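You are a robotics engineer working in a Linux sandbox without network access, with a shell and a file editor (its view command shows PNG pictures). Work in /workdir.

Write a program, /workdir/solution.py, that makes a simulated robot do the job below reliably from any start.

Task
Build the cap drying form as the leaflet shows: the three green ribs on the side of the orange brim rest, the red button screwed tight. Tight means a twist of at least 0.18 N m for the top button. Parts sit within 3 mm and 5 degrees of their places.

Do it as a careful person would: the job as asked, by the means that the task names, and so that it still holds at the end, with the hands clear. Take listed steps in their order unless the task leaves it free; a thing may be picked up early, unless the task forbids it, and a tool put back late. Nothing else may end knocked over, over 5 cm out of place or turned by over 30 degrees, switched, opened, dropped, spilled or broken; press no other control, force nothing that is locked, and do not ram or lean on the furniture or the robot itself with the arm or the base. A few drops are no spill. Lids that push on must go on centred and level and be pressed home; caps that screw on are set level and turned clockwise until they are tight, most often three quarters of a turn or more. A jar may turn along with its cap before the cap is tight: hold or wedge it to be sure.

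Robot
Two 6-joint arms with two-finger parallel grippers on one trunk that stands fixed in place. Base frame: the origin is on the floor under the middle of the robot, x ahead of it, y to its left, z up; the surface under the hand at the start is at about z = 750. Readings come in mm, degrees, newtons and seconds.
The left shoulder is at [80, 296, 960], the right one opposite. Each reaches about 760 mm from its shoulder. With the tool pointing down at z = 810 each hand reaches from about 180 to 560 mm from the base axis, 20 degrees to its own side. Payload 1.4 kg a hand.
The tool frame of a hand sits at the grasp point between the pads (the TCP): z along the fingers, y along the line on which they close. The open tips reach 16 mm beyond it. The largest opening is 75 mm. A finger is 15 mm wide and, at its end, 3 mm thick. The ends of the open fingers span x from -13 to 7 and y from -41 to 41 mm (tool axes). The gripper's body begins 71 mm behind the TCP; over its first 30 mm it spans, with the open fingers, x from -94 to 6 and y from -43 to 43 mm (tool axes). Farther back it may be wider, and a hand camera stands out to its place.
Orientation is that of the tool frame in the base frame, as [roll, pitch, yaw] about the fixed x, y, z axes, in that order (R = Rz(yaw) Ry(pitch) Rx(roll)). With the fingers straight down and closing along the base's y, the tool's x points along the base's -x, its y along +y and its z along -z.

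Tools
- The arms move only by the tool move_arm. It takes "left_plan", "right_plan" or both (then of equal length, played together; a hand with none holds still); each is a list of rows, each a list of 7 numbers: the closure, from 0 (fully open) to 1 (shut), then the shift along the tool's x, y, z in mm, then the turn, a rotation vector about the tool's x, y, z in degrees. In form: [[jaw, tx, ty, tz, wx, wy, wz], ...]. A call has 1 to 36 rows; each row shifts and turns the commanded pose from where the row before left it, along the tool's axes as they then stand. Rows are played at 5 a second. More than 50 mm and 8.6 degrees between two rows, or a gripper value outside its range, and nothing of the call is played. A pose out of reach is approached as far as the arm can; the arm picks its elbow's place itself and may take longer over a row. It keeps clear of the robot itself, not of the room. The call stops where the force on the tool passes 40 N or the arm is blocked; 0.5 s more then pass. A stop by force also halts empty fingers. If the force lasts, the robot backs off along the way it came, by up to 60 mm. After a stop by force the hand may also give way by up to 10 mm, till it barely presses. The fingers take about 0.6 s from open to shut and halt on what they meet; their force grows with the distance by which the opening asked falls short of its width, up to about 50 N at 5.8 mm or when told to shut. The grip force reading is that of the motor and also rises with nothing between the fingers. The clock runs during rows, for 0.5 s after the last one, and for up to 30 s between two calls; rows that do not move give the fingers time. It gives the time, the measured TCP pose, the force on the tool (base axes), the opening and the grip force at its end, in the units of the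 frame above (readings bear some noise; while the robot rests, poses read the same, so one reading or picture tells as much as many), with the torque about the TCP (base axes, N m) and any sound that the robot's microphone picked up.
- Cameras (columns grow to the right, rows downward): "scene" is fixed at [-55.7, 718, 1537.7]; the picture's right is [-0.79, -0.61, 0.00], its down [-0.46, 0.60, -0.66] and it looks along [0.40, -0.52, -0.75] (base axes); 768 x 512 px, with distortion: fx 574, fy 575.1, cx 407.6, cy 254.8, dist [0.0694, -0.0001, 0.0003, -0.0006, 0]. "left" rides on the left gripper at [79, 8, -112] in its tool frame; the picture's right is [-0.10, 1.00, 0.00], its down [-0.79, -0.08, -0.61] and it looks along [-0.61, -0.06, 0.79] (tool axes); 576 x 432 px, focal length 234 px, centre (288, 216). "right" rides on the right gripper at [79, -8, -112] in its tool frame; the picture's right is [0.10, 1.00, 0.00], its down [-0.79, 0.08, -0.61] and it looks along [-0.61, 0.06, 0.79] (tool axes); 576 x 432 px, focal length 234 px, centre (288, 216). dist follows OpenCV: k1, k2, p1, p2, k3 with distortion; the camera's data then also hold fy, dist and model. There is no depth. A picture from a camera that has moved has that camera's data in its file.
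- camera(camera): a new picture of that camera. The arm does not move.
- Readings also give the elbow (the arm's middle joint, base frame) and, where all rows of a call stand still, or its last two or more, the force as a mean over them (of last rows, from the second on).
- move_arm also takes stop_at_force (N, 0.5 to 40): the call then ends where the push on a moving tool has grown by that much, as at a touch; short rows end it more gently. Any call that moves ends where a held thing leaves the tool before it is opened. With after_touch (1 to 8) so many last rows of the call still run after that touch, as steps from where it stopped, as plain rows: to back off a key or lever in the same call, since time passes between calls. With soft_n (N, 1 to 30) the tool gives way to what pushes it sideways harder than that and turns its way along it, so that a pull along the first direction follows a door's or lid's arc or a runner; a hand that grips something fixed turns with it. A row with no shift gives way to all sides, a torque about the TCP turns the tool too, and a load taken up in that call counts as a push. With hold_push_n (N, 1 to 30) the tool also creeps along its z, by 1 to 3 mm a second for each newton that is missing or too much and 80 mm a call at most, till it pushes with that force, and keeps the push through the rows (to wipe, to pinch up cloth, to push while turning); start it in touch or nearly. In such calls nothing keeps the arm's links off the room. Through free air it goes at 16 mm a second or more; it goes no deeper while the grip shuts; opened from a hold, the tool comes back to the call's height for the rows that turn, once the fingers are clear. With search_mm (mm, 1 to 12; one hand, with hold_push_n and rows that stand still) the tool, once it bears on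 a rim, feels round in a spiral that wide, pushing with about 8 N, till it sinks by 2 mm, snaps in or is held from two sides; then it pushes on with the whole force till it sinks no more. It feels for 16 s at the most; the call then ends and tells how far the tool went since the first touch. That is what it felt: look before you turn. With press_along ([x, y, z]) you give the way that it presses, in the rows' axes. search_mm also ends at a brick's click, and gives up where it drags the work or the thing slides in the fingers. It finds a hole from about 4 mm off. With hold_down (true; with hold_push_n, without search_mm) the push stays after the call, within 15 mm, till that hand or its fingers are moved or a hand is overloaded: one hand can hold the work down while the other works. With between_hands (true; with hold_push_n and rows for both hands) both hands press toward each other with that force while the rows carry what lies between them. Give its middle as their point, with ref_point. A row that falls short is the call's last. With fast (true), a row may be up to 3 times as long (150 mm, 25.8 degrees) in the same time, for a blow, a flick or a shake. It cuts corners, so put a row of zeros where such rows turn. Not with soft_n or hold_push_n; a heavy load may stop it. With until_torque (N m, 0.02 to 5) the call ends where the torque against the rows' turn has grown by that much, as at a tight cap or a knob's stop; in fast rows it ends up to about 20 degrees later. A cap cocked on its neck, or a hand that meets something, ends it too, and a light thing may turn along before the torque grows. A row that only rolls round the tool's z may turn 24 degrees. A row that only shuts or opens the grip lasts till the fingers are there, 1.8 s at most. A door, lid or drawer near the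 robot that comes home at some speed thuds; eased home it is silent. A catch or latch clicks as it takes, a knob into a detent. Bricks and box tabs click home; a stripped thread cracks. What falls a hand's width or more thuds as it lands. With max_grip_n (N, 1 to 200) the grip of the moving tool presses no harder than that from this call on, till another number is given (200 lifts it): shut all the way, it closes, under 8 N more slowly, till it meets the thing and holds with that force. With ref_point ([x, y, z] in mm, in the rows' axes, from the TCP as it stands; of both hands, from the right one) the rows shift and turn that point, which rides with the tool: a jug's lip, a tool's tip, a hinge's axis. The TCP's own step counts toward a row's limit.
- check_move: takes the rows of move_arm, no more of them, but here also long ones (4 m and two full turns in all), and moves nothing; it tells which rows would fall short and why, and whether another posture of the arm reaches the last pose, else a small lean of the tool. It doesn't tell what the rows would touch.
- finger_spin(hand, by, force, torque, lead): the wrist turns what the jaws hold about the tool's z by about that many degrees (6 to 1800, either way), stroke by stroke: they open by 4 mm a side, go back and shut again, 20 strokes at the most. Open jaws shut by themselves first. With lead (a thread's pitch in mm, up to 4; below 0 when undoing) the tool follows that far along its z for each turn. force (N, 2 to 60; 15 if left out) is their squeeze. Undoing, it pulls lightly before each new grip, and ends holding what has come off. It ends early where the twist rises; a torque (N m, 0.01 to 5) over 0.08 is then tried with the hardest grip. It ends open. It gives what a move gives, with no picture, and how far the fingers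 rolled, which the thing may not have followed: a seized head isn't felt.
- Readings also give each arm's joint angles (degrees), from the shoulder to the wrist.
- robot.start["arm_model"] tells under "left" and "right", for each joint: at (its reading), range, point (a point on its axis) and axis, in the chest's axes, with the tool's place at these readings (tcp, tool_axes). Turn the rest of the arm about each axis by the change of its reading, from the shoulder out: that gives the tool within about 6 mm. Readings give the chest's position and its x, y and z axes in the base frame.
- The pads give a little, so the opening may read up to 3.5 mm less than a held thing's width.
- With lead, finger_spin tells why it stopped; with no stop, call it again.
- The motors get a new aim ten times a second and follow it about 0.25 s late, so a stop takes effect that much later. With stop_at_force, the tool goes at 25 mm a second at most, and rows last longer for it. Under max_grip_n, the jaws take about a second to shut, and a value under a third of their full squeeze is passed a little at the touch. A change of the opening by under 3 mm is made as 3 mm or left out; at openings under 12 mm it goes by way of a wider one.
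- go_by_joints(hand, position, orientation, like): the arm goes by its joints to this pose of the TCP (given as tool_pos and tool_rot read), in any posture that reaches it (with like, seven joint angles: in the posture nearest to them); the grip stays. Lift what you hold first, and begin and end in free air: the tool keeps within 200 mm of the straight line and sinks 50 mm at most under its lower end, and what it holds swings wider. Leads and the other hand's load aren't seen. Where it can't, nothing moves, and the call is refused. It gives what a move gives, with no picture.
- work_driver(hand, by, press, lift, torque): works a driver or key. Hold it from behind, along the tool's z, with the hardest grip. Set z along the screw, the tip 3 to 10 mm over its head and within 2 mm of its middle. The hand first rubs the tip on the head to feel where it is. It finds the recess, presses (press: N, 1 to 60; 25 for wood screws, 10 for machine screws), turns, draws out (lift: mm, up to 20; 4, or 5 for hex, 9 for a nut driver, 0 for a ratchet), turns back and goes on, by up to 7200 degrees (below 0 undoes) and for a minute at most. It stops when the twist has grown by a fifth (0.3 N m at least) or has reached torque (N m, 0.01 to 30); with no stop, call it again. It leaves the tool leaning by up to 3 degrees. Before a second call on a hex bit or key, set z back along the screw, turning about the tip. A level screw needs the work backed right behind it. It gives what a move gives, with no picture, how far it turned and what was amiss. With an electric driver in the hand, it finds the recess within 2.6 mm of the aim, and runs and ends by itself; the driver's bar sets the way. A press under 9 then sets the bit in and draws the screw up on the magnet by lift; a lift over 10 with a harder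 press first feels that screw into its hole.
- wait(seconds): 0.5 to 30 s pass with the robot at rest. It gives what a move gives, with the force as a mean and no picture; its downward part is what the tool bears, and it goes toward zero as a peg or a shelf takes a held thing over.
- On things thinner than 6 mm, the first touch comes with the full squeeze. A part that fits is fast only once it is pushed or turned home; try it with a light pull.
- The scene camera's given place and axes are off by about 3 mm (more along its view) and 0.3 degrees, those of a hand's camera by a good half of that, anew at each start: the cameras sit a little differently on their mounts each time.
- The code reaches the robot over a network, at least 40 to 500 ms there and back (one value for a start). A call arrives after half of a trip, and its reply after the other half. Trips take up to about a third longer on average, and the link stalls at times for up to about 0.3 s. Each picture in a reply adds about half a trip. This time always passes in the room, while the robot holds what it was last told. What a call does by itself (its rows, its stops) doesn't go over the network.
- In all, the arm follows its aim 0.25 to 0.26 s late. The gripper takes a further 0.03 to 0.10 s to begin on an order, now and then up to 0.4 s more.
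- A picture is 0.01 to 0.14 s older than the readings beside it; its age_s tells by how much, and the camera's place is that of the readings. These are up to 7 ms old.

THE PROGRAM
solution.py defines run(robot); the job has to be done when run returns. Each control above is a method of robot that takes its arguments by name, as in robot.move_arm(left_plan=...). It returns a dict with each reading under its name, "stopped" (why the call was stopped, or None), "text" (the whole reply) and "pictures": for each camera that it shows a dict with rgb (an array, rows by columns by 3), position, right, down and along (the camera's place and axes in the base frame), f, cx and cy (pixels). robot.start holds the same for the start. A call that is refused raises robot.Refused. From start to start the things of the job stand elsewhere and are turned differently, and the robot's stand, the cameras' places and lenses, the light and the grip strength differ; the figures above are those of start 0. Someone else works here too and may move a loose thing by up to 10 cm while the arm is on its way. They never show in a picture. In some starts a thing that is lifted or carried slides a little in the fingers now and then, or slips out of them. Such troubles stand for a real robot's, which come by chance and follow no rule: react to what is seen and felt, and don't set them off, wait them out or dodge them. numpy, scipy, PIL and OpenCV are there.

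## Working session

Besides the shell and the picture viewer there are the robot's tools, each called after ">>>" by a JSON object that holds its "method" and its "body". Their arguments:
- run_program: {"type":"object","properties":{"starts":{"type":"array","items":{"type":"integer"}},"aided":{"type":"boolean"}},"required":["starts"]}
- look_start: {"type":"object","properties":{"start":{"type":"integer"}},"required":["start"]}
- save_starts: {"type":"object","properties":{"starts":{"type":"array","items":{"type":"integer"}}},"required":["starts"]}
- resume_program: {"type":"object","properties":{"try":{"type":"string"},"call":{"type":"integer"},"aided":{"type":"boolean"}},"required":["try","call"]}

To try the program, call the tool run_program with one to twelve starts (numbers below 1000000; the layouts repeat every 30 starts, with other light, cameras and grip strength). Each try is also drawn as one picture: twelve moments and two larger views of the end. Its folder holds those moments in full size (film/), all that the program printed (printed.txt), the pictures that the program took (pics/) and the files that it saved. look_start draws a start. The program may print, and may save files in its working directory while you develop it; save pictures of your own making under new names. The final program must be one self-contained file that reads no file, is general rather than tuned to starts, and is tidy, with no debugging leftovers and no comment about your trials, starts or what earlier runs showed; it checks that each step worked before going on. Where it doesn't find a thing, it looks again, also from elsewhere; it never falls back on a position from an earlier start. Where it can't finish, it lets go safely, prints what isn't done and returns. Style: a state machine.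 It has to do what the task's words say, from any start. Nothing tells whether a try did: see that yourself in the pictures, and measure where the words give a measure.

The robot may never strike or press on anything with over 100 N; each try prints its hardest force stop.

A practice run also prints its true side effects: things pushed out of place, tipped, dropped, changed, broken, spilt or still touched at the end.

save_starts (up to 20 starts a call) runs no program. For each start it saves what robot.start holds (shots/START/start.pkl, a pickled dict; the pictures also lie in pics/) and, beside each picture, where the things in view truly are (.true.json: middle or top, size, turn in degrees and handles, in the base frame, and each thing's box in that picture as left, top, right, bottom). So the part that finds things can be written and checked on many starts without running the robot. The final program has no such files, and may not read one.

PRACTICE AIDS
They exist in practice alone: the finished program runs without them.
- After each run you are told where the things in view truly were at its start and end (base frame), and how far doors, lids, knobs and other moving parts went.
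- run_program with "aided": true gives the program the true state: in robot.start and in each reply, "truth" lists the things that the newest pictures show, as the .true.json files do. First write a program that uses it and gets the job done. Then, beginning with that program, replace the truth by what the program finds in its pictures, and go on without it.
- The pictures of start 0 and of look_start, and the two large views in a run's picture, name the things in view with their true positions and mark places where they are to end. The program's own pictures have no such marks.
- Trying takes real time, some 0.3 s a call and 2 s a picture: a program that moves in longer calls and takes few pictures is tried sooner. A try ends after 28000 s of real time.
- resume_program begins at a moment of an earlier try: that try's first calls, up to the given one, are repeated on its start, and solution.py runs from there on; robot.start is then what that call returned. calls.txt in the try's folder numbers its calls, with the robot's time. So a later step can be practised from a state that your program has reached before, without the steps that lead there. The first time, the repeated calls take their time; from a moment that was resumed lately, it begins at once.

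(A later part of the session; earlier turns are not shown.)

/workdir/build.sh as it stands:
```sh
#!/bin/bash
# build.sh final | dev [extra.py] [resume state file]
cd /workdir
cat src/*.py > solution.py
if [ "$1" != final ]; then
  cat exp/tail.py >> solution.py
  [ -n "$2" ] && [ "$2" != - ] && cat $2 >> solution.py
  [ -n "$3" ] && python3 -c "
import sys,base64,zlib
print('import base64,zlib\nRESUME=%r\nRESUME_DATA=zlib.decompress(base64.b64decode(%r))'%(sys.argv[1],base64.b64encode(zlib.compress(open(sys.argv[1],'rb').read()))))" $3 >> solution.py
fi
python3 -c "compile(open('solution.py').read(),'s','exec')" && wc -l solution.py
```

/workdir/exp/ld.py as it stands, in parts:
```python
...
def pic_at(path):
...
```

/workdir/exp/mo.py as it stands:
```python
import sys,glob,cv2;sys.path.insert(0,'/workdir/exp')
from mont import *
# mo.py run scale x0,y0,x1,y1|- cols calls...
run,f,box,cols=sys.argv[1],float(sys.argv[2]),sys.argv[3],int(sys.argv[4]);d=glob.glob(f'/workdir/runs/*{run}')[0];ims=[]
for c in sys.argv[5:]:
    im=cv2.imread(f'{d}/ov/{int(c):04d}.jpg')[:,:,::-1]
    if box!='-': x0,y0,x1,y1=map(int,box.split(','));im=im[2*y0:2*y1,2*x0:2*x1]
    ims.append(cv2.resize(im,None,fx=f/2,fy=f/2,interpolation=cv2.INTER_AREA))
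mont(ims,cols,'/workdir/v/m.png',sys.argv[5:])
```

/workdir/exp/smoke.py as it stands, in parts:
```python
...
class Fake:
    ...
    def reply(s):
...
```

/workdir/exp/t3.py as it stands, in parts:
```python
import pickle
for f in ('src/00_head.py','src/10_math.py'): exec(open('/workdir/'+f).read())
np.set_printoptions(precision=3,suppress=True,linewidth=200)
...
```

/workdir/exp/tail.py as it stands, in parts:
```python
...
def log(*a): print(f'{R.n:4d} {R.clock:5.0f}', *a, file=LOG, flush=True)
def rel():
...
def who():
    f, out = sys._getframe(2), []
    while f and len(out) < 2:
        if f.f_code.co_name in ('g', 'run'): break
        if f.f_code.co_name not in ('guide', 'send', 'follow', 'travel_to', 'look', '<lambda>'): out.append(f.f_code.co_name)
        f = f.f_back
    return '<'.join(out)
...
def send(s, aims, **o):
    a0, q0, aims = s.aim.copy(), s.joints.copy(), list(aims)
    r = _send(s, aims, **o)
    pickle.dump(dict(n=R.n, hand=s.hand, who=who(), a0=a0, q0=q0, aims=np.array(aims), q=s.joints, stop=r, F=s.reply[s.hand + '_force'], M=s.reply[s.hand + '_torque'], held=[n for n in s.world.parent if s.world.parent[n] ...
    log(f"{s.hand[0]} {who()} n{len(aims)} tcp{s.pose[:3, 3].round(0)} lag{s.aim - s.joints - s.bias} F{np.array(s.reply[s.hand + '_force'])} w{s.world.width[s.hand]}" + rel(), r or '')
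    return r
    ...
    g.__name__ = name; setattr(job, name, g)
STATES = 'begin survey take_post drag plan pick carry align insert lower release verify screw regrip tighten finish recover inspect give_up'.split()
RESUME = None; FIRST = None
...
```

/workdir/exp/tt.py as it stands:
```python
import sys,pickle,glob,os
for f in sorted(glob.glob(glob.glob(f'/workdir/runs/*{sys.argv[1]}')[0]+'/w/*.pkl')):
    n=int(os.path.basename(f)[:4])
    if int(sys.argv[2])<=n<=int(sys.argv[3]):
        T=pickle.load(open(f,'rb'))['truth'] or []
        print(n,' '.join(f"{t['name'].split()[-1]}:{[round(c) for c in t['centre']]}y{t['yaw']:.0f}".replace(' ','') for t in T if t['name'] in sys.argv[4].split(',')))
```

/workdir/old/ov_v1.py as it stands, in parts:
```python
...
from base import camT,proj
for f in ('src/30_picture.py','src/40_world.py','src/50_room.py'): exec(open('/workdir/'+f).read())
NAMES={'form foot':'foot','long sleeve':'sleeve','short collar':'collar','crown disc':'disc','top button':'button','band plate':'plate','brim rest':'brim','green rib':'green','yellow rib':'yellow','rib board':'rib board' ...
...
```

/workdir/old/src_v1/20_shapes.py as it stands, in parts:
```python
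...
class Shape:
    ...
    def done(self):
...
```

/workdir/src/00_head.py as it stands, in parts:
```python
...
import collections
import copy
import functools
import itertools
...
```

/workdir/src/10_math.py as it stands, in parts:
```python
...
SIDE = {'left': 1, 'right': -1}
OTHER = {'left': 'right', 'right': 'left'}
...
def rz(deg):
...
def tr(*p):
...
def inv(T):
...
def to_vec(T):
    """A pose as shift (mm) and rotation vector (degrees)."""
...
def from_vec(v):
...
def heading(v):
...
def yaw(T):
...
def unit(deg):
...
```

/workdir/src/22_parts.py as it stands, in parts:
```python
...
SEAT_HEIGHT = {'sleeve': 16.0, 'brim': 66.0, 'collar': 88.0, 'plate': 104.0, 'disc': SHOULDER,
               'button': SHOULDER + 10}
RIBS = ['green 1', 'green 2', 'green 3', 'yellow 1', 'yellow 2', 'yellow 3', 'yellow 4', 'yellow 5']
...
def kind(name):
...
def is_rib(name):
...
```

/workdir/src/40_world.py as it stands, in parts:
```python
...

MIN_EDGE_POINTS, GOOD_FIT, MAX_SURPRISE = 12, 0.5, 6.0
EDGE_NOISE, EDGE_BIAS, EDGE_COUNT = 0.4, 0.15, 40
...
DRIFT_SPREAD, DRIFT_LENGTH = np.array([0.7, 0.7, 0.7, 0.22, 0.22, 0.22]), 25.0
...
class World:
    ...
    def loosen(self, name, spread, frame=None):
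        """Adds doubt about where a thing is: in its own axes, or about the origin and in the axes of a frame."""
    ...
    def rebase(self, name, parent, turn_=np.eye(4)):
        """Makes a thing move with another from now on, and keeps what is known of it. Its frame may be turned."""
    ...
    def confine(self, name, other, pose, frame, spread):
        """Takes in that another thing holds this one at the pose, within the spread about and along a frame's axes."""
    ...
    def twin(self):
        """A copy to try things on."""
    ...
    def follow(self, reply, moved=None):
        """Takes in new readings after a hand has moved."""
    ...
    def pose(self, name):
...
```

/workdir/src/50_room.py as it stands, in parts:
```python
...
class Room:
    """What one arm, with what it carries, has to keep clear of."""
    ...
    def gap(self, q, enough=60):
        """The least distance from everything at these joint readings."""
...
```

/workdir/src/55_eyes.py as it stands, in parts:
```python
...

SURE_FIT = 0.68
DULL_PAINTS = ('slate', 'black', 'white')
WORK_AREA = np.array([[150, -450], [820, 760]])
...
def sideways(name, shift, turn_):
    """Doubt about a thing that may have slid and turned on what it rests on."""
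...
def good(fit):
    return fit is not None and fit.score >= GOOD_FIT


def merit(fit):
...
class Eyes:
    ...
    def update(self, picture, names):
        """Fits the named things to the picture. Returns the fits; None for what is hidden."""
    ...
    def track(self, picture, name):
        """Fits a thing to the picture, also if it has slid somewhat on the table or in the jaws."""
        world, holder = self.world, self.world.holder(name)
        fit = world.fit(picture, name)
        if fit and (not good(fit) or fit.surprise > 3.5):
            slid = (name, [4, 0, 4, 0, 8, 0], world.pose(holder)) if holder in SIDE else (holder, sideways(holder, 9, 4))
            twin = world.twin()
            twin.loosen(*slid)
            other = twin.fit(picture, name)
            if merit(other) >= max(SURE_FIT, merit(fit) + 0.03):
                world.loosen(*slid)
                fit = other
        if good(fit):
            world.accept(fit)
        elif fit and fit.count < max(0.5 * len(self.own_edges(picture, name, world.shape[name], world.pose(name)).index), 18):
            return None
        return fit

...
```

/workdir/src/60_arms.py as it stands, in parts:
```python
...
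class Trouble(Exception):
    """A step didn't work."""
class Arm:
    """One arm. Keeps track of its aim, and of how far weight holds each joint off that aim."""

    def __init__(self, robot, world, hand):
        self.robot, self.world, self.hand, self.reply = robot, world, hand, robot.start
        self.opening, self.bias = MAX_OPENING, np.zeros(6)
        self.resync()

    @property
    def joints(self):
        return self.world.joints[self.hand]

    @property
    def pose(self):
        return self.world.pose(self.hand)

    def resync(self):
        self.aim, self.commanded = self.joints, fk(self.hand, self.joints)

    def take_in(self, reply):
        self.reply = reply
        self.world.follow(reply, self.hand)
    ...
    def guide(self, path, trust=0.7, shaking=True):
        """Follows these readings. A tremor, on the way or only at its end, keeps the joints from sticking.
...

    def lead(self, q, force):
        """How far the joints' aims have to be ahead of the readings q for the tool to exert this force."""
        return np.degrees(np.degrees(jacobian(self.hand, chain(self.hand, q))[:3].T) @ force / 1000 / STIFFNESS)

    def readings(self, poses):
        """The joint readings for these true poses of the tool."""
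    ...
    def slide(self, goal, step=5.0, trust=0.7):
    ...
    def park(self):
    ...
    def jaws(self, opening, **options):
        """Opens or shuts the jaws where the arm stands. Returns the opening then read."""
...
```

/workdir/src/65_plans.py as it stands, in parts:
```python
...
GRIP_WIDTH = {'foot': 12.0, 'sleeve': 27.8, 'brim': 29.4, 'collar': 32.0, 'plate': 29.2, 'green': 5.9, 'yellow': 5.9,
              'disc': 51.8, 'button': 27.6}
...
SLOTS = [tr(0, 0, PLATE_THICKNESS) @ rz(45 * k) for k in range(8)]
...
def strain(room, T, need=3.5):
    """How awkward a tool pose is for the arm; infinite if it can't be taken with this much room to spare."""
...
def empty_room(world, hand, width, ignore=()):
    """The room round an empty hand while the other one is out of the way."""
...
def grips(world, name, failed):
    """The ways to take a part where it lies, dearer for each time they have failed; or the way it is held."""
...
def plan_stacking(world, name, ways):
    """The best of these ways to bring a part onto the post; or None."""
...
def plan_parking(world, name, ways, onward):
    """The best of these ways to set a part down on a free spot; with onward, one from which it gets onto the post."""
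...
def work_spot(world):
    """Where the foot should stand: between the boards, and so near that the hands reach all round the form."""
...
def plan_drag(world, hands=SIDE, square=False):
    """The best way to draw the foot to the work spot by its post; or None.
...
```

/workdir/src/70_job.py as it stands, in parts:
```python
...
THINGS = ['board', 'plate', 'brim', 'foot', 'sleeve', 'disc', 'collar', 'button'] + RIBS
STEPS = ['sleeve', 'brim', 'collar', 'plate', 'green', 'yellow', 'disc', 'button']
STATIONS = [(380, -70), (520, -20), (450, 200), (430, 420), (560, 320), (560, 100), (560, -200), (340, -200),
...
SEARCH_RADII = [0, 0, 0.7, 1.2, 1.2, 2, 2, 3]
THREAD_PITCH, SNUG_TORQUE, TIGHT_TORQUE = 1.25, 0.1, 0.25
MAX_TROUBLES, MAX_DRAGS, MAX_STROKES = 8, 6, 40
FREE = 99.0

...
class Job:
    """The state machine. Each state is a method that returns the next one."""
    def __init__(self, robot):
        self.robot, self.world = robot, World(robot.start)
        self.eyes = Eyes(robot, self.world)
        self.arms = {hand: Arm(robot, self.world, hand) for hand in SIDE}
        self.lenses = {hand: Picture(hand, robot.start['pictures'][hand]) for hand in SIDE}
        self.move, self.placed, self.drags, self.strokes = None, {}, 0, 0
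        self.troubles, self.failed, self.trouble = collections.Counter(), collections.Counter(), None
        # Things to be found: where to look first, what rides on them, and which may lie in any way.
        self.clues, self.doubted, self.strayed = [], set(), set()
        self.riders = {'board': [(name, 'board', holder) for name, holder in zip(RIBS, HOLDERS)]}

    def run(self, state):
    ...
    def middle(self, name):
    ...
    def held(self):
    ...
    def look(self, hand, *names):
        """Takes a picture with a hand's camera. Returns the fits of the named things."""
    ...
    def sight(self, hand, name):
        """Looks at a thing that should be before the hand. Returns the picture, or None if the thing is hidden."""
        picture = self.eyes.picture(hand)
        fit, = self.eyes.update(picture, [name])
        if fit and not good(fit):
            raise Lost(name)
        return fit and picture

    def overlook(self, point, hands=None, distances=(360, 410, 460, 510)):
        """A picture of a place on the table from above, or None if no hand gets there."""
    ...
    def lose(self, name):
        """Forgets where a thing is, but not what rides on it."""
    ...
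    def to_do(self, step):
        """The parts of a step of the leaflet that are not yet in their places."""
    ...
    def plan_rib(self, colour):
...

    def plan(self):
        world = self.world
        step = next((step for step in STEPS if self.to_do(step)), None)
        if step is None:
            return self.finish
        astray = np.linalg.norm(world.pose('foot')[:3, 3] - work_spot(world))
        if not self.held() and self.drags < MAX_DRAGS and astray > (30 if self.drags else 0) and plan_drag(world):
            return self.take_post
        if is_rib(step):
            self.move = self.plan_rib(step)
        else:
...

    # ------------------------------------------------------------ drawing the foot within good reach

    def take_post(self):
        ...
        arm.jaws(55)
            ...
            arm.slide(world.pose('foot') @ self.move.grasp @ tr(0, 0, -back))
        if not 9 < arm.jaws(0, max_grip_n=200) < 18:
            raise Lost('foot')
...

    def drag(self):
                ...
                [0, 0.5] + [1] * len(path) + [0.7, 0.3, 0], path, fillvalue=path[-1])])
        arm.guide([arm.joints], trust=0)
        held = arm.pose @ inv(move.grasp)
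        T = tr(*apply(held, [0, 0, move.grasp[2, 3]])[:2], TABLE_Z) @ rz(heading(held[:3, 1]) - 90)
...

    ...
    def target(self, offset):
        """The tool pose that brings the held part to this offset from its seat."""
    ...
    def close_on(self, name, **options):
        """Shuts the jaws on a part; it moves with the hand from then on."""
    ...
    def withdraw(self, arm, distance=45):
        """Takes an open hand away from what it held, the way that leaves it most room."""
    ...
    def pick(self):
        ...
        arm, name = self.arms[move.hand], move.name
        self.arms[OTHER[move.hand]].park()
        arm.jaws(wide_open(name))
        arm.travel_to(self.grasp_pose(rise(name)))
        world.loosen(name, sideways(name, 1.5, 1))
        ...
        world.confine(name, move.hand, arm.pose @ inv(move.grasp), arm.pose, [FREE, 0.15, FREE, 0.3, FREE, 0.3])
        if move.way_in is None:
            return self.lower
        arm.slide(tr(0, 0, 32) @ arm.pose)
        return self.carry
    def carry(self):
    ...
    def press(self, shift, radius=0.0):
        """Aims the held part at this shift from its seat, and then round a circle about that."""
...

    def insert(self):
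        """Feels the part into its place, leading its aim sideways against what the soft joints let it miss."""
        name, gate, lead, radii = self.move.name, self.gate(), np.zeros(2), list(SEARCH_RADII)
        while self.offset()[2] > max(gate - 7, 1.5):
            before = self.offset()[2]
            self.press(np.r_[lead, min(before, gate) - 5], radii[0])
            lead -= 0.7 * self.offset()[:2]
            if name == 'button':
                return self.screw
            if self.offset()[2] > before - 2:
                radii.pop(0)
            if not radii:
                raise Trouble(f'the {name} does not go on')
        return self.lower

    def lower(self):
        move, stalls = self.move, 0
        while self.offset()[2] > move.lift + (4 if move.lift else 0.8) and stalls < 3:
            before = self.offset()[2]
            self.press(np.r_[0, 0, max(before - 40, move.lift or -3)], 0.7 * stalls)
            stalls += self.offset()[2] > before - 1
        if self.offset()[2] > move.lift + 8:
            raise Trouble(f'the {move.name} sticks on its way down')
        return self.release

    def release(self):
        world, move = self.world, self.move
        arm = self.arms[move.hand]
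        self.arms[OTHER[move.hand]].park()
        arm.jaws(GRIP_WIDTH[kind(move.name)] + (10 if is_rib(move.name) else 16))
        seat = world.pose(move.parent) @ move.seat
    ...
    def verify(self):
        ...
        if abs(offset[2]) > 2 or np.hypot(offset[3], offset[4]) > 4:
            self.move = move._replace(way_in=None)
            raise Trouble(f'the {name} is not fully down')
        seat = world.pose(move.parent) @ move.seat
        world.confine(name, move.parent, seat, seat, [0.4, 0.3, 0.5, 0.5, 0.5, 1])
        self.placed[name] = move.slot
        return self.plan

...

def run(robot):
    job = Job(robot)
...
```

```bash
cd /workdir; cat exp/ld.py; python3 exp/mo.py 016_start13 1 100,0,480,330 4 309 603 307 300; cp v/m.png v/m1.png;  python3 exp/mo.py 016_start0 1 100,0,480,330 4 978 798 768 794; python3 -c "
import cv2,numpy as np
cv2.imwrite('/workdir/v/m.png',np.vstack([cv2.imread('/workdir/v/m1.png'),cv2.imread('/workdir/v/m.png')]))"; python3 exp/lg.py 016_start13 303 314 see
```

```text
# loads src + dev tail helpers
import sys,os,json,pickle,time,glob
sys.path.insert(0,'/workdir/exp')
from mont import *
for f in sorted(glob.glob('/workdir/src/*.py')): exec(compile(open(f).read(),f,'exec'))
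_t=open('/workdir/exp/tail.py').read()
exec(_t[_t.index('def wdump'):_t.index('_update = ')]);exec(_t[_t.index('def wload'):_t.index('def watch_')])
exec(open('/workdir/exp/dev.py').read())
np.set_printoptions(precision=2,suppress=True,linewidth=200);cv2.setNumThreads(1)
class Dummy: start={}
def job_at(path):
    d=pickle.load(open(path,'rb'));return restore(Dummy,d)
def pic_at(path):
    d=pickle.load(open(path,'rb'));p=Picture.__new__(Picture);p.name=d['cam'];p.raw=np.float32(cv2.imdecode(d['raw'],1));p.size=np.array(p.raw.shape[1::-1])
    for k in('given','focal','centre','dist'): setattr(p,k,d[k])
    p.balance(d['table']);return wload(d['world']),p,d
def all_truth(s):
    out=[]
    for c in ('scene','left','right'):
        for t in json.load(open(f'/workdir/shots/{s%30}/pics/000_{c}.true.json'))['things']:
            if not any(u['name']==t['name'] and np.linalg.norm(np.subtract(u['centre'],t['centre']))<3 for u in out): out.append(t)
    return out
def moves_of(d):
    out=[]
    with open(d+'/moves.pkl','rb') as f:
        while True:
            try: out.append(pickle.load(f))
            except Exception: return out
def cutout(w,p,n,r=40,f=4,names=None):
    im=draw(w,p,names or [n],f);c=p.project(apply(inv(w.camera(p)[0])@w.pose(n),w.shape[n].points.mean(0)));x,y=np.int32(np.clip(c,r,p.size-r)*f)
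    return im[y-r*f:y+r*f,x-r*f:x+r*f]
303 see r carry yellow 1:0.85/0.8/37 
306 see r watch<align plate:0.83/5.6/267 yellow 1:0.78/0.6/82 rel[15.93 -2.26 38.28 0.14 -0.35 0.65] doubt 1.11
308 see l watch<align plate:0.80/2.2/260 yellow 1:0.74/2.8/107 rel[14.28 -2.45 36.96 0.29 -0.25 0.6] doubt 0.35
309 see r watch<align plate:0.21/0.5/264 yellow 1:0.73/0.6/82 rel[14.37 -2.47 36.86 0.26 -0.29 0.61] doubt 0.33
311 see r watch<hover plate:0.81/3.6/265 yellow 1:0.76/0.4/81 rel[-0.51 -0.24 13.62 -0.06 -0.14 -0.21] doubt 0.39
312 see l watch<hover plate:0.79/3.0/239 yellow 1:0.73/2.7/116 rel[0.44 -0.05 13.19 -0.13 -0.03 -0.08] doubt 0.24
314 see r watch<hover plate:0.84/3.6/260 yellow 1:0.75/0.3/65 rel[0.4 -0.03 7.68 0.19 -0.33 -0.] doubt 0.32[ WARN:0@0.022] global loadsave.cpp:275 findDecoder imread_('/workdir/runs/016_start13/ov/0307.jpg'): can't open/read file: check file path/integrity
Traceback (most recent call last):
  File "/workdir/exp/mo.py", line 6, in <module>
    im=cv2.imread(f'{d}/ov/{int(c):04d}.jpg')[:,:,::-1]
       ~~~~~~~~~~~~~~~~~~~~~~~~~~~~~~~~~~~~~~^^^^^^^^^^
TypeError: 'NoneType' object is not subscriptable
Traceback (most recent call last):
  File "<string>", line 3, in <module>
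    cv2.imwrite('/workdir/v/m.png',np.vstack([cv2.imread('/workdir/v/m1.png'),cv2.imread('/workdir/v/m.png')]))
                                   ~~~~~~~~~^^^^^^^^^^^^^^^^^^^^^^^^^^^^^^^^^^^^^^^^^^^^^^^^^^^^^^^^^^^^^^^^^^
ValueError: all the input array dimensions except for the concatenation axis must match exactly, but along dimension 1, the array at index 0 has size 1920 and the array at index 1 has size 1520
```

View /workdir/v/m.png

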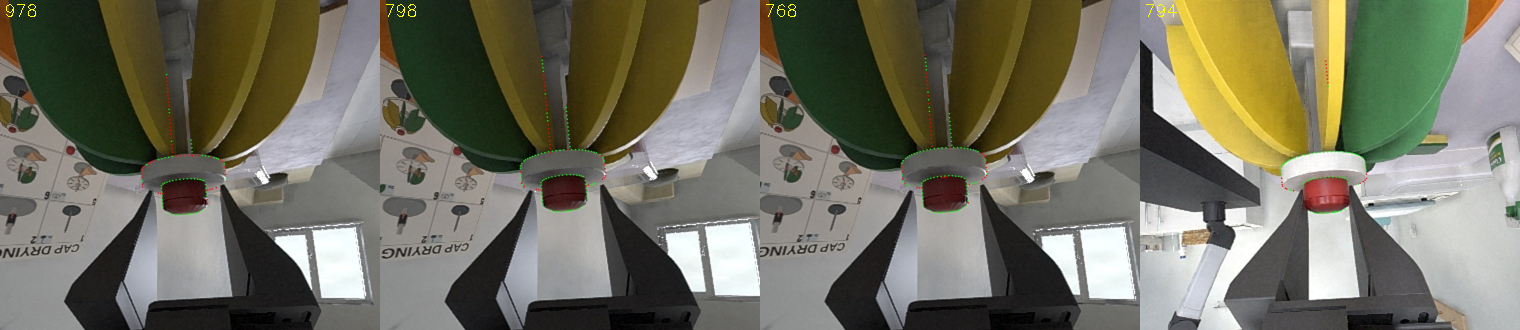

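```bash
cd /workdir; export OMP_NUM_THREADS=1 OPENBLAS_NUM_THREADS=1; cat > exp/t9.py <<'E'
exec(open('/workdir/exp/ld.py').read())
rng=np.random.default_rng(0);D=collections.defaultdict(list)
fs=sorted(glob.glob('/workdir/runs/016_*/w/*.pkl'));rng.shuffle(fs)
t0=time.time()
for f in fs:
    if time.time()-t0>150: break
    w,p,d=pic_at(f)
    for n in d['names']:
        if n not in w.parent or n in('board',): continue
        t=w.twin();T=t.pose(n);a=rng.uniform(0,360);S=tr(rng.uniform(15,90)*unit(a))@T
        par=t.parent[n];t.base[n]=(S if par is None else inv(t.pose(par))@S)@inv(from_vec(t.x[t.block[n]]))
        fit=Eyes(None,t).track(p,n)
        if fit and np.linalg.norm((t.pose(n)-T)[:3,3])>8: D[kind(n)].append((fit.score,fit.surprise,fit.count,f[18:]))
for n,v in D.items():
    s=np.array([x[0] for x in v]);print(n,len(s),np.percentile(s,[50,90,97]).round(2),' '.join(f'{x[0]:.2f}/{x[1]:.1f}/{x[2]}' for x in sorted(v)[::-1][:7]))
E
python3 exp/t9.py
```

```text
yellow 113 [0.12 0.43 0.8 ] 0.83/2.3/70 0.82/3.1/34 0.81/5.0/91 0.81/3.6/98 0.78/3.1/108 0.77/3.6/21 0.76/3.8/93
foot 69 [0.15 0.6  0.73] 0.85/3.1/105 0.74/3.4/50 0.74/1.6/27 0.70/1.1/42 0.70/2.0/24 0.70/1.7/23 0.66/2.8/110
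brim 24 [0.17 0.28 0.36] 0.53/0.6/138 0.29/0.5/126 0.28/0.7/147 0.28/3.4/126 0.28/2.3/161 0.28/1.1/140 0.26/0.4/109
plate 113 [0.1  0.19 0.45] 0.54/2.6/205 0.50/1.4/293 0.49/2.4/328 0.47/1.5/360 0.43/1.9/99 0.39/4.0/304 0.25/2.2/308
green 60 [0.11 0.34 0.66] 0.79/3.3/36 0.74/2.3/46 0.64/3.1/88 0.58/3.5/45 0.40/0.6/50 0.34/2.4/114 0.34/0.8/79
button 82 [0.16 0.29 0.35] 0.42/5.0/50 0.36/3.3/32 0.35/1.5/48 0.35/4.4/33 0.34/5.3/46 0.33/2.8/37 0.32/1.5/29
disc 81 [0.17 0.28 0.33] 0.37/0.7/52 0.36/0.5/84 0.34/3.9/72 0.33/1.5/47 0.31/1.5/75 0.31/0.6/51 0.30/3.6/76
collar 20 [0.12 0.34 0.42] 0.45/1.6/24 0.40/0.6/32 0.33/1.2/53 0.29/1.8/27 0.28/1.1/53 0.26/2.4/38 0.25/2.6/52
sleeve 9 [0.08 0.22 0.29] 0.32/0.7/63 0.19/0.1/57 0.11/0.3/45 0.11/0.8/58 0.08/0.7/80 0.05/0.1/56 0.04/0.4/64
```

```bash
cd /workdir; for s in 0 4 5 7 8 13; do d=runs/016_start$s; echo $s $(ls $d/pics | grep -c png) pics; stat -c '%y' $d/log.txt $d/film.png $(ls $d/st/* | head -1) | cut -c12-19 | tr '\n' ' '; echo; done; du -sh runs; df -h /workdir | tail -1; python3 exp/tt.py 016_start0 655 720 'top button';  python3 exp/tt.py 016_start13 592 640 'top button'; grep -hE "see . (carry|watch<align)" runs/016_start*/log.txt | grep -oE "(green|yellow|sleeve|brim|collar|disc|button)( [0-9])?:[0-9.]+/[3-9]\.[0-9]" | tr '\n' ' '
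```

```text
0 323 pics
16:08:46 00:00:00 14:36:15 
4 292 pics
15:50:57 00:00:00 14:36:15 
5 293 pics
16:00:47 00:00:00 14:36:36 
7 297 pics
15:46:38 00:00:00 14:36:15 
8 304 pics
15:57:03 00:00:00 14:36:14 
13 259 pics
15:33:25 00:00:00 14:36:37 
3.7G	runs
/dev/vda        252G  5.4G   76G   7% /
655 button:[403,252,992]y163
657 button:[402,252,991]y163
658 button:[402,252,991]y163
664 button:[401,252,986]y86
668 button:[401,252,986]y86
674 button:[401,252,985]y-69
678 button:[401,252,985]y-69
684 button:[401,252,984]y136
688 button:[401,252,984]y136
694 button:[401,252,984]y-18
698 button:[401,252,984]y-18
704 button:[401,252,983]y-171
708 button:[401,252,983]y-171
714 button:[401,252,983]y33
718 button:[401,252,983]y33
592 button:[394,254,990]y-74
599 button:[389,255,986]y-150
603 button:[387,252,983]y-151
609 button:[391,257,980]y66
613 button:[392,258,983]y66
619 button:[392,258,983]y-73
623 button:[392,258,983]y-73
629 button:[392,258,982]y132
633 button:[392,258,982]y132
639 button:[392,258,982]y-16
yellow 3:0.77/3.3 green 2:0.77/3.1 
```

```bash
cd /workdir; python3 exp/lg.py 016_start13 588 614 '' | cut -c1-150; for s in 0 4 5 7 8; do grep -A6 "STATE insert button" runs/016_start$s/log.txt | grep -E "press<|twist" | sed 's/lag\[[^]]*\]//' | cut -c1-140; done; python3 exp/mo.py 016_start13 3 230,130,360,250 5 592 599 603 609 613
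```

```text
588 see r watch<align foot:0.82/0.5/23 button:0.81/1.2/25 rel[-1.22 4.82 31.34 0.08 -0.23 0.35] doubt 0.68
589 see l watch<align foot:0.63/0.7/39 button:0.82/0.7/35 rel[-1.22 4.91 31.2 0.35 0.04 0.36] doubt 0.50
590 l slide<hover n13 @394,257,998 F[0.1 -0.5 -0.8] w26.7 rel[-0.3 -0.4 12.0 0.1 0.2 -0.1] 
591 see l watch<hover foot:0.60/1.3/40 button:0.82/0.5/35 rel[0.25 0.14 11.98 0.21 0.29 0.04] doubt 0.68
592 see r watch<hover foot:0.79/0.4/23 button:0.87/0.7/24 rel[0.43 0. 11.88 0.04 0.12 0.03] doubt 0.40
592 === STATE insert button left tilt48 lift0 slotNone cost7.2 cpu71
593 l press<insert n13 @397,257,994 F[0.3 -0.2 1.4] w26.7 rel[2.5 -1.7 8.4 -0.6 -1.1 -0.2] 
593 === STATE screw button left tilt48 lift0 slotNone cost7.2 cpu71
595 r travel<park n44 @249,-432,1051 F[-0.7 -0.4 -0.9] w16.2 rel[2.3 -2.0 8.4 -0.6 -1.1 -0.2] 
596 l jaws<screw n2 @397,257,994 F[-0.4 -0.6 0.4] w27.3 rel[2.4 -2.0 8.4 -0.6 -1.1 -0.2] 
597 l twist<screw n16 @390,257,994 F[-3.4 -0.9 1.1] w27.3 rel[-3.4 1.8 8.4 0.5 0.2 -75.3] 
598 l twist<screw n10 @390,257,995 F[-1.7 -0.9 -1.3] w27.3 rel[-3.1 2. 8.7 0.4 0.1 -75.5] 
599 see l screw foot:0.53/0.5/24 disc:0.74/1.9/76 button:0.83/0.5/35 rel[-3.34 1.3 8.78 0.54 -0.08 -75.43] doubt 0.92
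599 === STATE regrip button left tilt48 lift0 slotNone cost7.2 cpu71
600 l jaws<regrip n2 @390,257,995 F[-0.1 -0.5 -0.1] w42.3 rel[-3.2 0.9 8.7 0.6 -0.2 -75.5] 
602 l regrip n25 @397,257,994 F[-0.1 -0.3 -0.9] w42.3 rel[-3.2 0.9 8.7 0.6 -0.2 -75.5] 
603 see l regrip foot:0.61/1.8/16 disc:0.26/1.3/74 button:0.39/3.3/43 rel[-3.22 0.87 8.75 0.56 -0.26 -75.47] doubt 1.11
604 l slide<regrip n11 @393,254,995 F[-0.3 -0.3 0.1] w42.3 rel[-3.2 0.9 8.8 0.6 -0.3 -75.5] 
605 l jaws<close_on n2 @391,254,995 F[-0.2 0.2 0.4] w27.0 rel[-3.2 0.9 8.8 0.6 -0.3 -75.5] 
605 === STATE screw button left tilt48 lift0 slotNone cost7.2 cpu72
606 l jaws<screw n2 @391,254,995 F[0.3 0.1 0.4] w27.0 rel[-3.2 0.8 8.8 0.6 -0.3 -75.5] 
607 l twist<screw n31 @392,262,995 F[-2.5 -0.1 1.8] w27.0 rel[1.5 3.2 9.2 -1.1 -1.3 134.8] 
608 l twist<screw n10 @392,262,996 F[2.1 0.8 -0.2] w27.0 rel[1.9 2.9 9.8 -1.6 -1.4 134.5] 
609 see l screw foot:0.66/0.8/29 disc:0.51/1.9/72 button:0.75/2.7/39 rel[0.96 1.51 2.21 -1.69 -4.18 134.41] doubt 1.82
609 === STATE regrip button left tilt48 lift0 slotNone cost7.2 cpu72
610 l jaws<regrip n2 @393,262,996 F[0. -0.7 0.9] w42.0 rel[0.9 1.6 2.2 -1.7 -4.2 134.4] 
612 l regrip n25 @393,253,997 F[-1.3 0.1 -0.9] w42.0 rel[0.9 1.6 2.2 -1.7 -4.2 134.4] 
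613 see l regrip foot:- disc:0.60/2.3/59 button:0.86/1.7/42 rel[1.32 2.41 3.1 -1.52 -3.45 134.45] doubt 1.52
614 l slide<regrip n11 @396,257,989 F[1.1 -0.2 0.] w42.0 rel[1.3 2.4 3.1 -1.5 -3.5 134.4] 
 659  1844 l press<insert n13 tcp[401. 253. 995.]  F[-1.6 -0.6  1. ] w26.7 rel[ 0.55 -0.52  7.03 -0.58 -0.37  0.18] 
 662  1857 l twist<screw n17 tcp[402. 256. 995.]  F[-1.9 -1.4 -0.9] w27.1 rel[ -0.56   0.94   6.79   0.43  -0.59 -79.37] 
 663  1860 l twist<screw n10 tcp[403. 256. 995.]  F[-0.4 -1.3  0.1] w27.1 rel[ -0.46   0.63   7.17   0.3   -0.66 -79.34] 
 656  1781 r press<insert n12 tcp[349. 117. 994.]  F[ 0.2 -0.3  0.9] w26.8 rel[-0.24 -2.51  7.59 -0.15 -0.2  -0.54] 
 660  1798 r twist<screw n15 tcp[347. 121. 995.]  F[-0.8 -5.4 -2.1] w27.2 rel[ -0.66  -1.11   8.48   0.56   0.81 -70.3 ] 
 661  1801 r twist<screw n10 tcp[348. 120. 996.]  F[-0.7 -4.5 -3.7] w27.2 rel[ -0.12  -3.07   8.94   0.75   0.67 -70.52] 
 566  1621 l press<insert n12 tcp[405. 283. 996.]  F[-2.   0.   1.4] w27.1 rel[ 0.79  0.46  5.14  0.03 -0.39 -0.15] 
 570  1638 l twist<screw n16 tcp[406. 284. 995.]  F[-2.  -1.1  0.3] w27.1 rel[ -1.3   -0.09   4.28  -0.04   0.02 -74.91] 
 571  1640 l twist<screw n10 tcp[407. 284. 995.]  F[0.8 0.5 0.7] w27.1 rel[ -1.01  -0.67   4.49  -0.3   -0.25 -74.89] 
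 673  2001 r press<insert n13 tcp[354.  58. 996.]  F[-0.3  0.6  1. ] w26.4 rel[-0.08  1.77  7.27  0.28 -0.48  0.13] 
 676  2015 r twist<screw n14 tcp[352.  62. 996.]  F[-0.3 -4.6 -1.4] w26.8 rel[ -0.9    1.29   7.32   0.89   0.72 -64.64] 
 677  2018 r twist<screw n10 tcp[354.  62. 996.]  F[-0.6 -1.7 -1.4] w26.8 rel[  0.4    0.16   8.     0.91   0.39 -64.78] 
 584  1544 l press<insert n13 tcp[396. 216. 995.]  F[-1.8 -0.8  1.4] w26.5 rel[ 0.66 -0.66  7.48 -0.64 -0.51  0.1 ] 
 587  1556 l twist<screw n14 tcp[397. 217. 995.]  F[-2.2 -0.2 -0.2] w26.9 rel[ -0.95  -0.44   7.26   0.4   -0.04 -64.85] 
 588  1559 l twist<screw n10 tcp[398. 217. 995.]  F[0.5 0.2 1.3] w26.9 rel[ -0.62  -0.75   7.5    0.19  -0.11 -64.85] 
```

View /workdir/v/m.png

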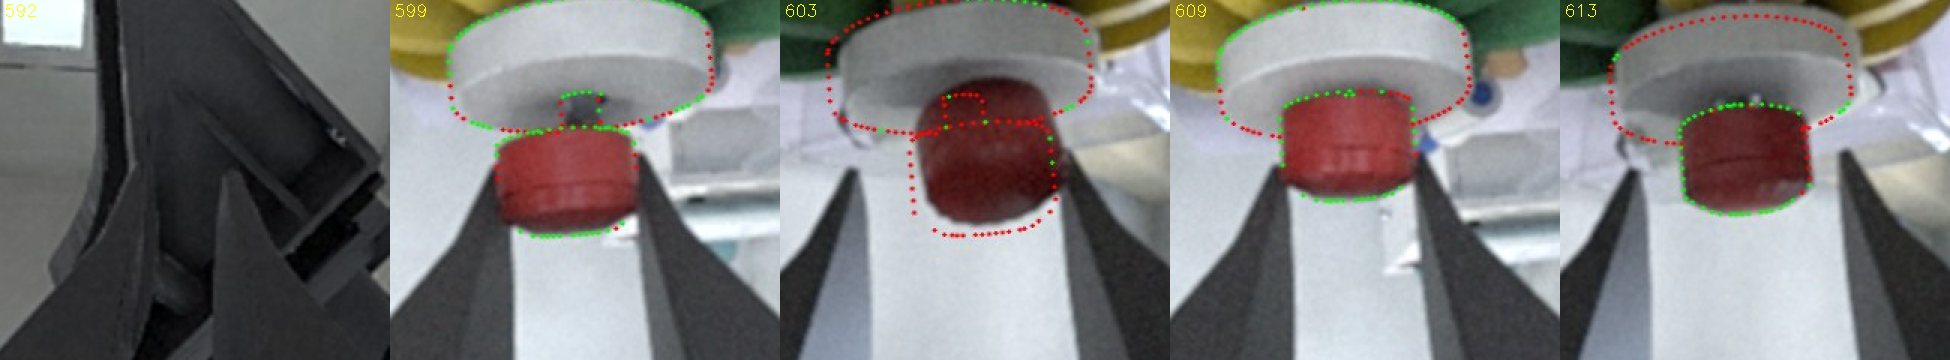

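```bash
cd /workdir; cp -r src old/src_run016; python3 - <<'E'
import re
def sub(path, a, b, n=1):
    s=open(path).read(); assert s.count(a)>=1,(path,a); open(path,'w').write(s.replace(a,b,n))
sub('src/00_head.py','import copy\n','import contextlib\nimport copy\n')
sub('src/55_eyes.py','''    return fit is not None and fit.score >= GOOD_FIT
''','''    return fit is not None and fit.score >= (GOOD_FIT if fit.surprise > 2.5 else FAIR_FIT)
''')
sub('src/40_world.py','MIN_EDGE_POINTS, GOOD_FIT, MAX_SURPRISE = 12, 0.5, 6.0','MIN_EDGE_POINTS, MAX_SURPRISE = 12, 6.0')
sub('src/55_eyes.py','SURE_FIT = 0.68\n','FAIR_FIT, GOOD_FIT, SURE_FIT = 0.42, 0.5, 0.68\n')
sub('src/55_eyes.py','''        """Fits a thing to the picture, also if it has slid somewhat on the table or in the jaws."""
        world, holder = self.world, self.world.holder(name)
        fit = world.fit(picture, name)
        if fit and (not good(fit) or fit.surprise > 3.5):
            slid = (name, [4, 0, 4, 0, 8, 0], world.pose(holder)) if holder in SIDE else (holder, sideways(holder, 9, 4))
            twin = world.twin()
            twin.loosen(*slid)
            other = twin.fit(picture, name)
            if merit(other) >= max(SURE_FIT, merit(fit) + 0.03):
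                world.loosen(*slid)
                fit = other
        if good(fit):
''','''        """Fits a thing to the picture, also if the camera is off or the thing has slid on the table or in the jaws."""
        world, holder = self.world, self.world.holder(name)
        fit, cause = world.fit(picture, name), None
        slid = (name, [4, 0, 4, 0, 8, 0], world.pose(holder)) if holder in SIDE else (holder, sideways(holder, 9, 4))
        for doubt in [(picture.name + ' drift', 2 * DRIFT_SPREAD)] * (holder != picture.name) + [slid]:
            if fit and (fit.score < 0.55 or fit.surprise > 3.5):
                twin = world.twin()
                twin.loosen(*doubt)
                other = twin.fit(picture, name)
                if merit(other) >= max(SURE_FIT, merit(fit) + 0.03):
                    fit, cause = other, doubt
        if cause:
            world.loosen(*cause)
        if good(fit):
''')
s=open('src/70_job.py').read()
def cut(a,b,new):
    global s
    i=s.index(a); j=s.index(b,i) if b else len(s); s=s[:i]+new+s[j:]
cut('THREAD_PITCH, SNUG','FREE = 99','''THREAD_PITCH, LIGHT_GRIP, HARDEST_GRIP = 1.25, 12, 200
TIGHT_READING = 0.33  # N m: the twist asked for, and what the joints' friction may add to it
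MAX_TROUBLES, MAX_DRAGS, MAX_STROKES = 8, 6, 30
''')
s=s.replace('max_grip_n=200','max_grip_n=HARDEST_GRIP')
s=s.replace("STEPS = ['sleeve', 'brim', 'collar', 'plate', 'green', 'yellow', 'disc', 'button']","STEPS = ['sleeve', 'brim', 'collar', 'plate', 'green', 'yellow', 'disc', 'button']")
s=s.replace("self.move, self.placed, self.drags, self.strokes = None, {}, 0, 0","self.move, self.placed, self.inspected, self.drags, self.strokes = None, {}, False, 0, 0")
s=s.replace('''        picture = self.eyes.picture(hand)
        fit, = self.eyes.update(picture, [name])
        if fit and not good(fit):
''','''        picture = self.eyes.picture(hand)
        fit = self.eyes.update(picture, ['plate'] * (self.world.parent[name] == 'plate') + [name])[-1]
        if fit and not good(fit):
''')
cut('    def plan(self):','    # ------------------------------------------------------------ drawing','''    def plan_part(self, step):
        """How a part gets onto the post, if need be by way of a free spot; or further down, if it is on the post."""
        world, name = self.world, self.held() or step
        ways = grips(world, name, self.failed)
        move = name == step and plan_stacking(world, name, ways)
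        if world.parent[name] == 'foot':
            return move and move._replace(way_in=None)
        return move or plan_parking(world, name, ways, True) or self.held() and plan_parking(world, name, ways, False)

    def plan(self):
        world = self.world
        step = next((step for step in STEPS if self.to_do(step)), None)
        if step in ('disc', None) and not self.inspected and not self.held():
            return self.inspect
        if step is None:
            return self.finish
        astray = np.linalg.norm(world.pose('foot')[:3, 3] - work_spot(world))
        if not self.held() and self.drags < MAX_DRAGS and astray > (30 if self.drags else 0) and plan_drag(world):
            return self.take_post
        self.move = self.plan_rib(step) if is_rib(step) else self.plan_part(step)
        if not self.move:
            self.clues.append(self.middle(self.to_do(step)[0]))
            raise Trouble(f'no way to bring the {step} part to its place')
        return self.carry if self.held() else self.pick

''')
s=s.replace('''        if move.way_in is None:
            return self.lower
''','''        if move.way_in is None:
            return self.screw if name == 'button' else self.lower
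''')
cut('    def insert(self):','    def release(self):','''    def insert(self):
        """Feels the part into its place, leading its aim sideways against what the soft joints let it miss."""
        name, gate, lead, radii = self.move.name, self.gate(), np.zeros(2), list(SEARCH_RADII)
        while self.offset()[2] > max(gate - 7, 1.5):
            before = self.offset()[2]
            self.press(np.r_[lead, min(before, gate) - (3 if name == 'button' else 5)], radii[0] * (name != 'button'))
            offset = self.offset()
            lead -= 0.7 * offset[:2]
            if name == 'button' and (np.hypot(*offset[:2]) < 1 or len(radii) < 5):
                break
            if offset[2] > min(before, gate + 0.5) - 2 or name == 'button':
                if not radii[1:]:
                    raise Trouble(f'the {name} does not go on')
                radii.pop(0)
                self.press(np.r_[lead, offset[2] + 1])
        return self.start_thread if name == 'button' else self.lower

    def lower(self):
        move, stalls = self.move, 0
        while stalls < 3:
            before = self.offset()[2]
            self.press(np.r_[0, 0, max(before - 40, move.lift or -3)], 0.7 * stalls)
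            if self.offset()[2] < move.lift + (4 if move.lift else 0.8):
                break
            stalls += self.offset()[2] > before - 1
        if self.offset()[2] > move.lift + 8:
            raise Trouble(f'the {move.name} sticks on its way down')
        return self.release

''')
s=s.replace('''        self.arms[OTHER[move.hand]].park()
        arm.jaws(GRIP_WIDTH[kind(move.name)] + (10''','''        self.arms[OTHER[move.hand]].park()
        arm.relax()
        arm.jaws(GRIP_WIDTH[kind(move.name)] + (10''')
s=s.replace("        arm.guide([arm.joints], trust=0)\n        held =","        arm.relax()\n        held =")
cut('        self.placed[name] = move.slot\n','def run(robot):','''        self.placed[name], self.inspected = move.slot, False
        return self.plan

    def inspect(self):
        """Looks the form over with both hands' cameras. A rib that has got out of its place is to be set anew."""
        world, seen = self.world, set()
        parts = [name for name in self.placed if name in RIBS + ['disc', 'button']]
        for name in parts:
            world.loosen(name, [0.7, 0.7, 1.5, 2.5, 1.5, 0])
        for hand in SIDE:
            picture = self.overlook(self.middle('plate'), [hand], (400, 350, 450, 500))
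            if picture:
                fits = self.eyes.update(picture, ['plate', *parts])[1:]
                seen.update(name for name, fit in zip(parts, fits) if good(fit) or fit is None)
        self.inspected = True
        for name in set(parts) & set(RIBS):
            seat = world.pose('plate') @ SLOTS[self.placed[name]]
            off = np.abs(to_vec(inv(seat) @ world.pose(name))) - 1.5 * np.sqrt(np.diag(world.doubt(name, 'plate', seat)))
            if off[2] > 2 or off[3:5].max() > 3.5:
                del self.placed[name]
        if seen and set(parts) - seen:
            self.doubted.update(set(parts) - seen)
            self.clues.append(self.middle('plate'))
            return self.survey
        return self.plan

    # ------------------------------------------------------------ the button

    def swing(self, T, step):
        """Poses from T on round the post, as far as the hand gets, following the thread when turning clockwise."""
        foot, room, poses = self.world.pose('foot'), empty_room(self.world, self.move.hand, 42, ['button']), [T]
        for angle in step * np.arange(1, 175 // abs(step) + 1):
            pose = foot @ tr(0, 0, THREAD_PITCH * min(angle, 0) / 360) @ rz(angle) @ inv(foot) @ T
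            if strain(room, tr(0, 0, 4) @ pose) == math.inf:
                break
            poses.append(pose)
        return poses

    def start_thread(self):
        """Turns the button onto the stud, and makes sure by a light pull that the thread has caught."""
        world, move = self.world, self.move
        arm = self.arms[move.hand]
        self.arms[OTHER[move.hand]].park()
        path = arm.readings(self.swing(self.target(tr(0, 0, self.offset()[2])), -3))
        arm.guide([q + arm.lead(q, [0, 0, -2]) for q in path], trust=0)
        T = arm.pose
        arm.slide(tr(0, 0, 8) @ T, trust=0)
        if arm.pose[2, 3] > T[2, 3] + 4:
            raise Trouble('the button has not caught the thread')
        arm.slide(T, trust=0)
        return self.regrip

    def regrip(self):
        """Lets go of the button, turns the hand back and takes it again."""
        world, move = self.world, self.move
        arm = self.arms[move.hand]
        self.strokes += 1
        if self.strokes > MAX_STROKES:
            raise Trouble('the button does not get tight')
        arm.relax()
        self.leave_button()
        arm.guide(arm.readings(self.swing(arm.pose, 5)[::-2][::-1]), shaking=False)
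        self.look(move.hand, *RIBS, 'disc')
        self.sight(move.hand, 'button')
        seat = world.pose('foot') @ tr(0, 0, SEAT_HEIGHT['button'] + self.offset()[2])
        arm.slide(seat @ rz(heading((inv(seat) @ arm.pose)[:3, 1]) - heading(move.grasp[:3, 1])) @ move.grasp)
        near = self.offset()[2] < 1.8 or self.strokes > 0.7 * MAX_STROKES
        self.close_on('button', max_grip_n=HARDEST_GRIP if near else LIGHT_GRIP)
        return self.tighten if near else self.screw

    def leave_button(self):
        """Opens the jaws, leaving the button on the thread."""
        world = self.world
        self.arms[self.move.hand].jaws(42)
        world.rebase('button', 'foot')
        world.loosen('button', [1, 1, 0.5, 1, 1, 0])
        foot = world.pose('foot')
        upright = foot @ tr(0, 0, SEAT_HEIGHT['button'] + self.offset()[2]) @ rz(yaw(world.pose('button')) - yaw(foot))
        world.confine('button', 'foot', upright, upright, [0.3, 0.3, FREE, 0.5, 0.5, FREE])

    def screw(self):
        """One clockwise stroke with a light grip, which slips if the button gets down."""
        arm = self.arms[self.move.hand]
        arm.jaws(0, max_grip_n=LIGHT_GRIP)
        arm.follow([q + arm.bias for q in arm.readings(self.swing(arm.pose, -5))])
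        return self.regrip

    def tighten(self):
        """One clockwise stroke with the hardest grip, step by step, that ends where the button resists enough."""
        arm = self.arms[self.move.hand]
        for q in arm.readings(self.swing(arm.pose, -3)):
            arm.follow([q + arm.bias])
            if arm.twist > TIGHT_READING:
                arm.guide([q], trust=0)
                if arm.twist > TIGHT_READING - 0.05:
                    return self.leave_form
        return self.regrip

    def leave_form(self):
        arm = self.arms[self.move.hand]
        arm.relax()
        self.leave_button()
        self.withdraw(arm)
        self.look(arm.hand, *RIBS, 'disc', 'button')
        if self.offset()[2] > 3:
            raise Trouble('the button is stuck above its seat')
        self.placed['button'], self.inspected = None, False
        return self.plan

    # ------------------------------------------------------------ trouble, and the end

    def clear(self, arm):
        """Opens an empty hand and takes it away from what is near."""
        with contextlib.suppress(Trouble):
            if arm.opening == 0:
                arm.jaws(self.world.width[arm.hand] + 20)
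            if Room(self.world, arm.hand).gap(arm.joints) < 12:
                self.withdraw(arm)

    def recover(self):
        """Gets the hands clear, and has a new look at things."""
        world, move, name = self.world, self.move, self.held()
        if name:
            arm = self.arms[world.parent[name]]
            with contextlib.suppress(Trouble):
                if abs(world.width[arm.hand] + 1 - GRIP_WIDTH[kind(name)]) > 4:
                    self.lose(name)
                elif name == 'button' and self.strokes:
                    self.leave_button()
                elif move and move.parent in world.parent and np.hypot(*self.offset()[:2]) < 15:
                    arm.slide(self.target(tr(0, 0, max(self.offset()[2], self.gate() + 4))), trust=0)
                    arm.slide(self.target(tr(0, 0, self.gate() + 18) if move.way_in is None else move.way_in), trust=0.3)
        for arm in self.arms.values():
            if arm.hand not in world.parent.values():
                self.clear(arm)
        if not self.clues and 'foot' in world.parent:
            self.clues.append(self.middle('foot'))
        return self.survey

    def finish(self):
        for arm in self.arms.values():
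            arm.park()
        print('The form is built.')

    def give_up(self):
        """Sets down what is held, gets the hands clear and tells what is not done."""
        name = self.held()
        if name and not (name == 'button' and self.strokes):
            with contextlib.suppress(Trouble):
                self.move = plan_parking(self.world, name, grips(self.world, name, self.failed), False)
                if self.move:
                    self.carry()
                    self.lower()
        if name:
            self.world.rebase(name, None)
        for arm in self.arms.values():
            self.clear(arm)
            with contextlib.suppress(Trouble):
                arm.park()
        print(f'Stopped: {self.trouble}. Not done:', ', '.join(step for step in STEPS if self.to_do(step)))


''')
s=s.replace('''            self.move = move._replace(way_in=None)
            raise Trouble(f'the {name} is not fully down')
''','''            raise Trouble(f'the {name} is not fully down')
''')
open('src/70_job.py','w').write(s)
sub('src/60_arms.py','''    def resync(self):''','''    @property
    def twist(self):
        """The torque with which the hand is read to turn something clockwise about the vertical."""
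        return self.reply[self.hand + '_torque'][2]

    def resync(self):''')
sub('src/60_arms.py','''    def lead(self, q, force):''','''    def relax(self):
        """Stops pressing on what the hand touches."""
        self.guide([self.joints], trust=0)

    def lead(self, q, force):''')
sub('exp/tail.py',"screw regrip tighten finish","start_thread screw regrip tighten leave_form finish")
sub('exp/tail.py',"""w{s.world.width[s.hand]}" + rel()""","""w{s.world.width[s.hand]}" + (f' M{s.twist}' if 'tighten' in who() else '') + rel()""")
sub('exp/tail.py',"'look', '<lambda>')","'look', 'relax', '<lambda>')")
E
cat > exp/x1.py <<'E'
STEPS[:]=['disc','button']
def tru(self):
    self.look(self.move.hand, 'button'); return ' '.join(f"{t['name'].split()[-1]}{t['centre']}y{t['yaw']}" for t in R.truth or [] if t['name'] in ('top button','form foot','crown disc'))
_lf=Job.leave_form
def leave_form(self):
    arm=self.arms[self.move.hand]; log('TRUTH done',tru(self))
    arm.relax(); log('TRUTH relaxed',tru(self), arm.twist)
    for q in arm.readings(self.swing(arm.pose,-2))[:12]:
        arm.follow([q+arm.bias]); log('TRUTH on',arm.twist,f'{self.offset()[5]:.1f}',tru(self))
    return _lf(self)
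Job.leave_form=leave_form
Job.inspect=lambda self: (setattr(self,'inspected',True),self.plan)[1]
_up=Eyes.update
Eyes.update=lambda s,pic,names:_up(s,pic,names) if len(names)<8 else _up(s,pic,['foot']+[n for n in names if n not in RIBS])
E
./build.sh dev exp/x1.py; grep -n "way_in is None\|way_in=None" src/70_job.py
```

```text
2404 solution.py
201:            return move and move._replace(way_in=None)
347:        if move.way_in is None:
600:                    arm.slide(self.target(tr(0, 0, self.gate() + 18) if move.way_in is None else move.way_in), trust=0.3)
```

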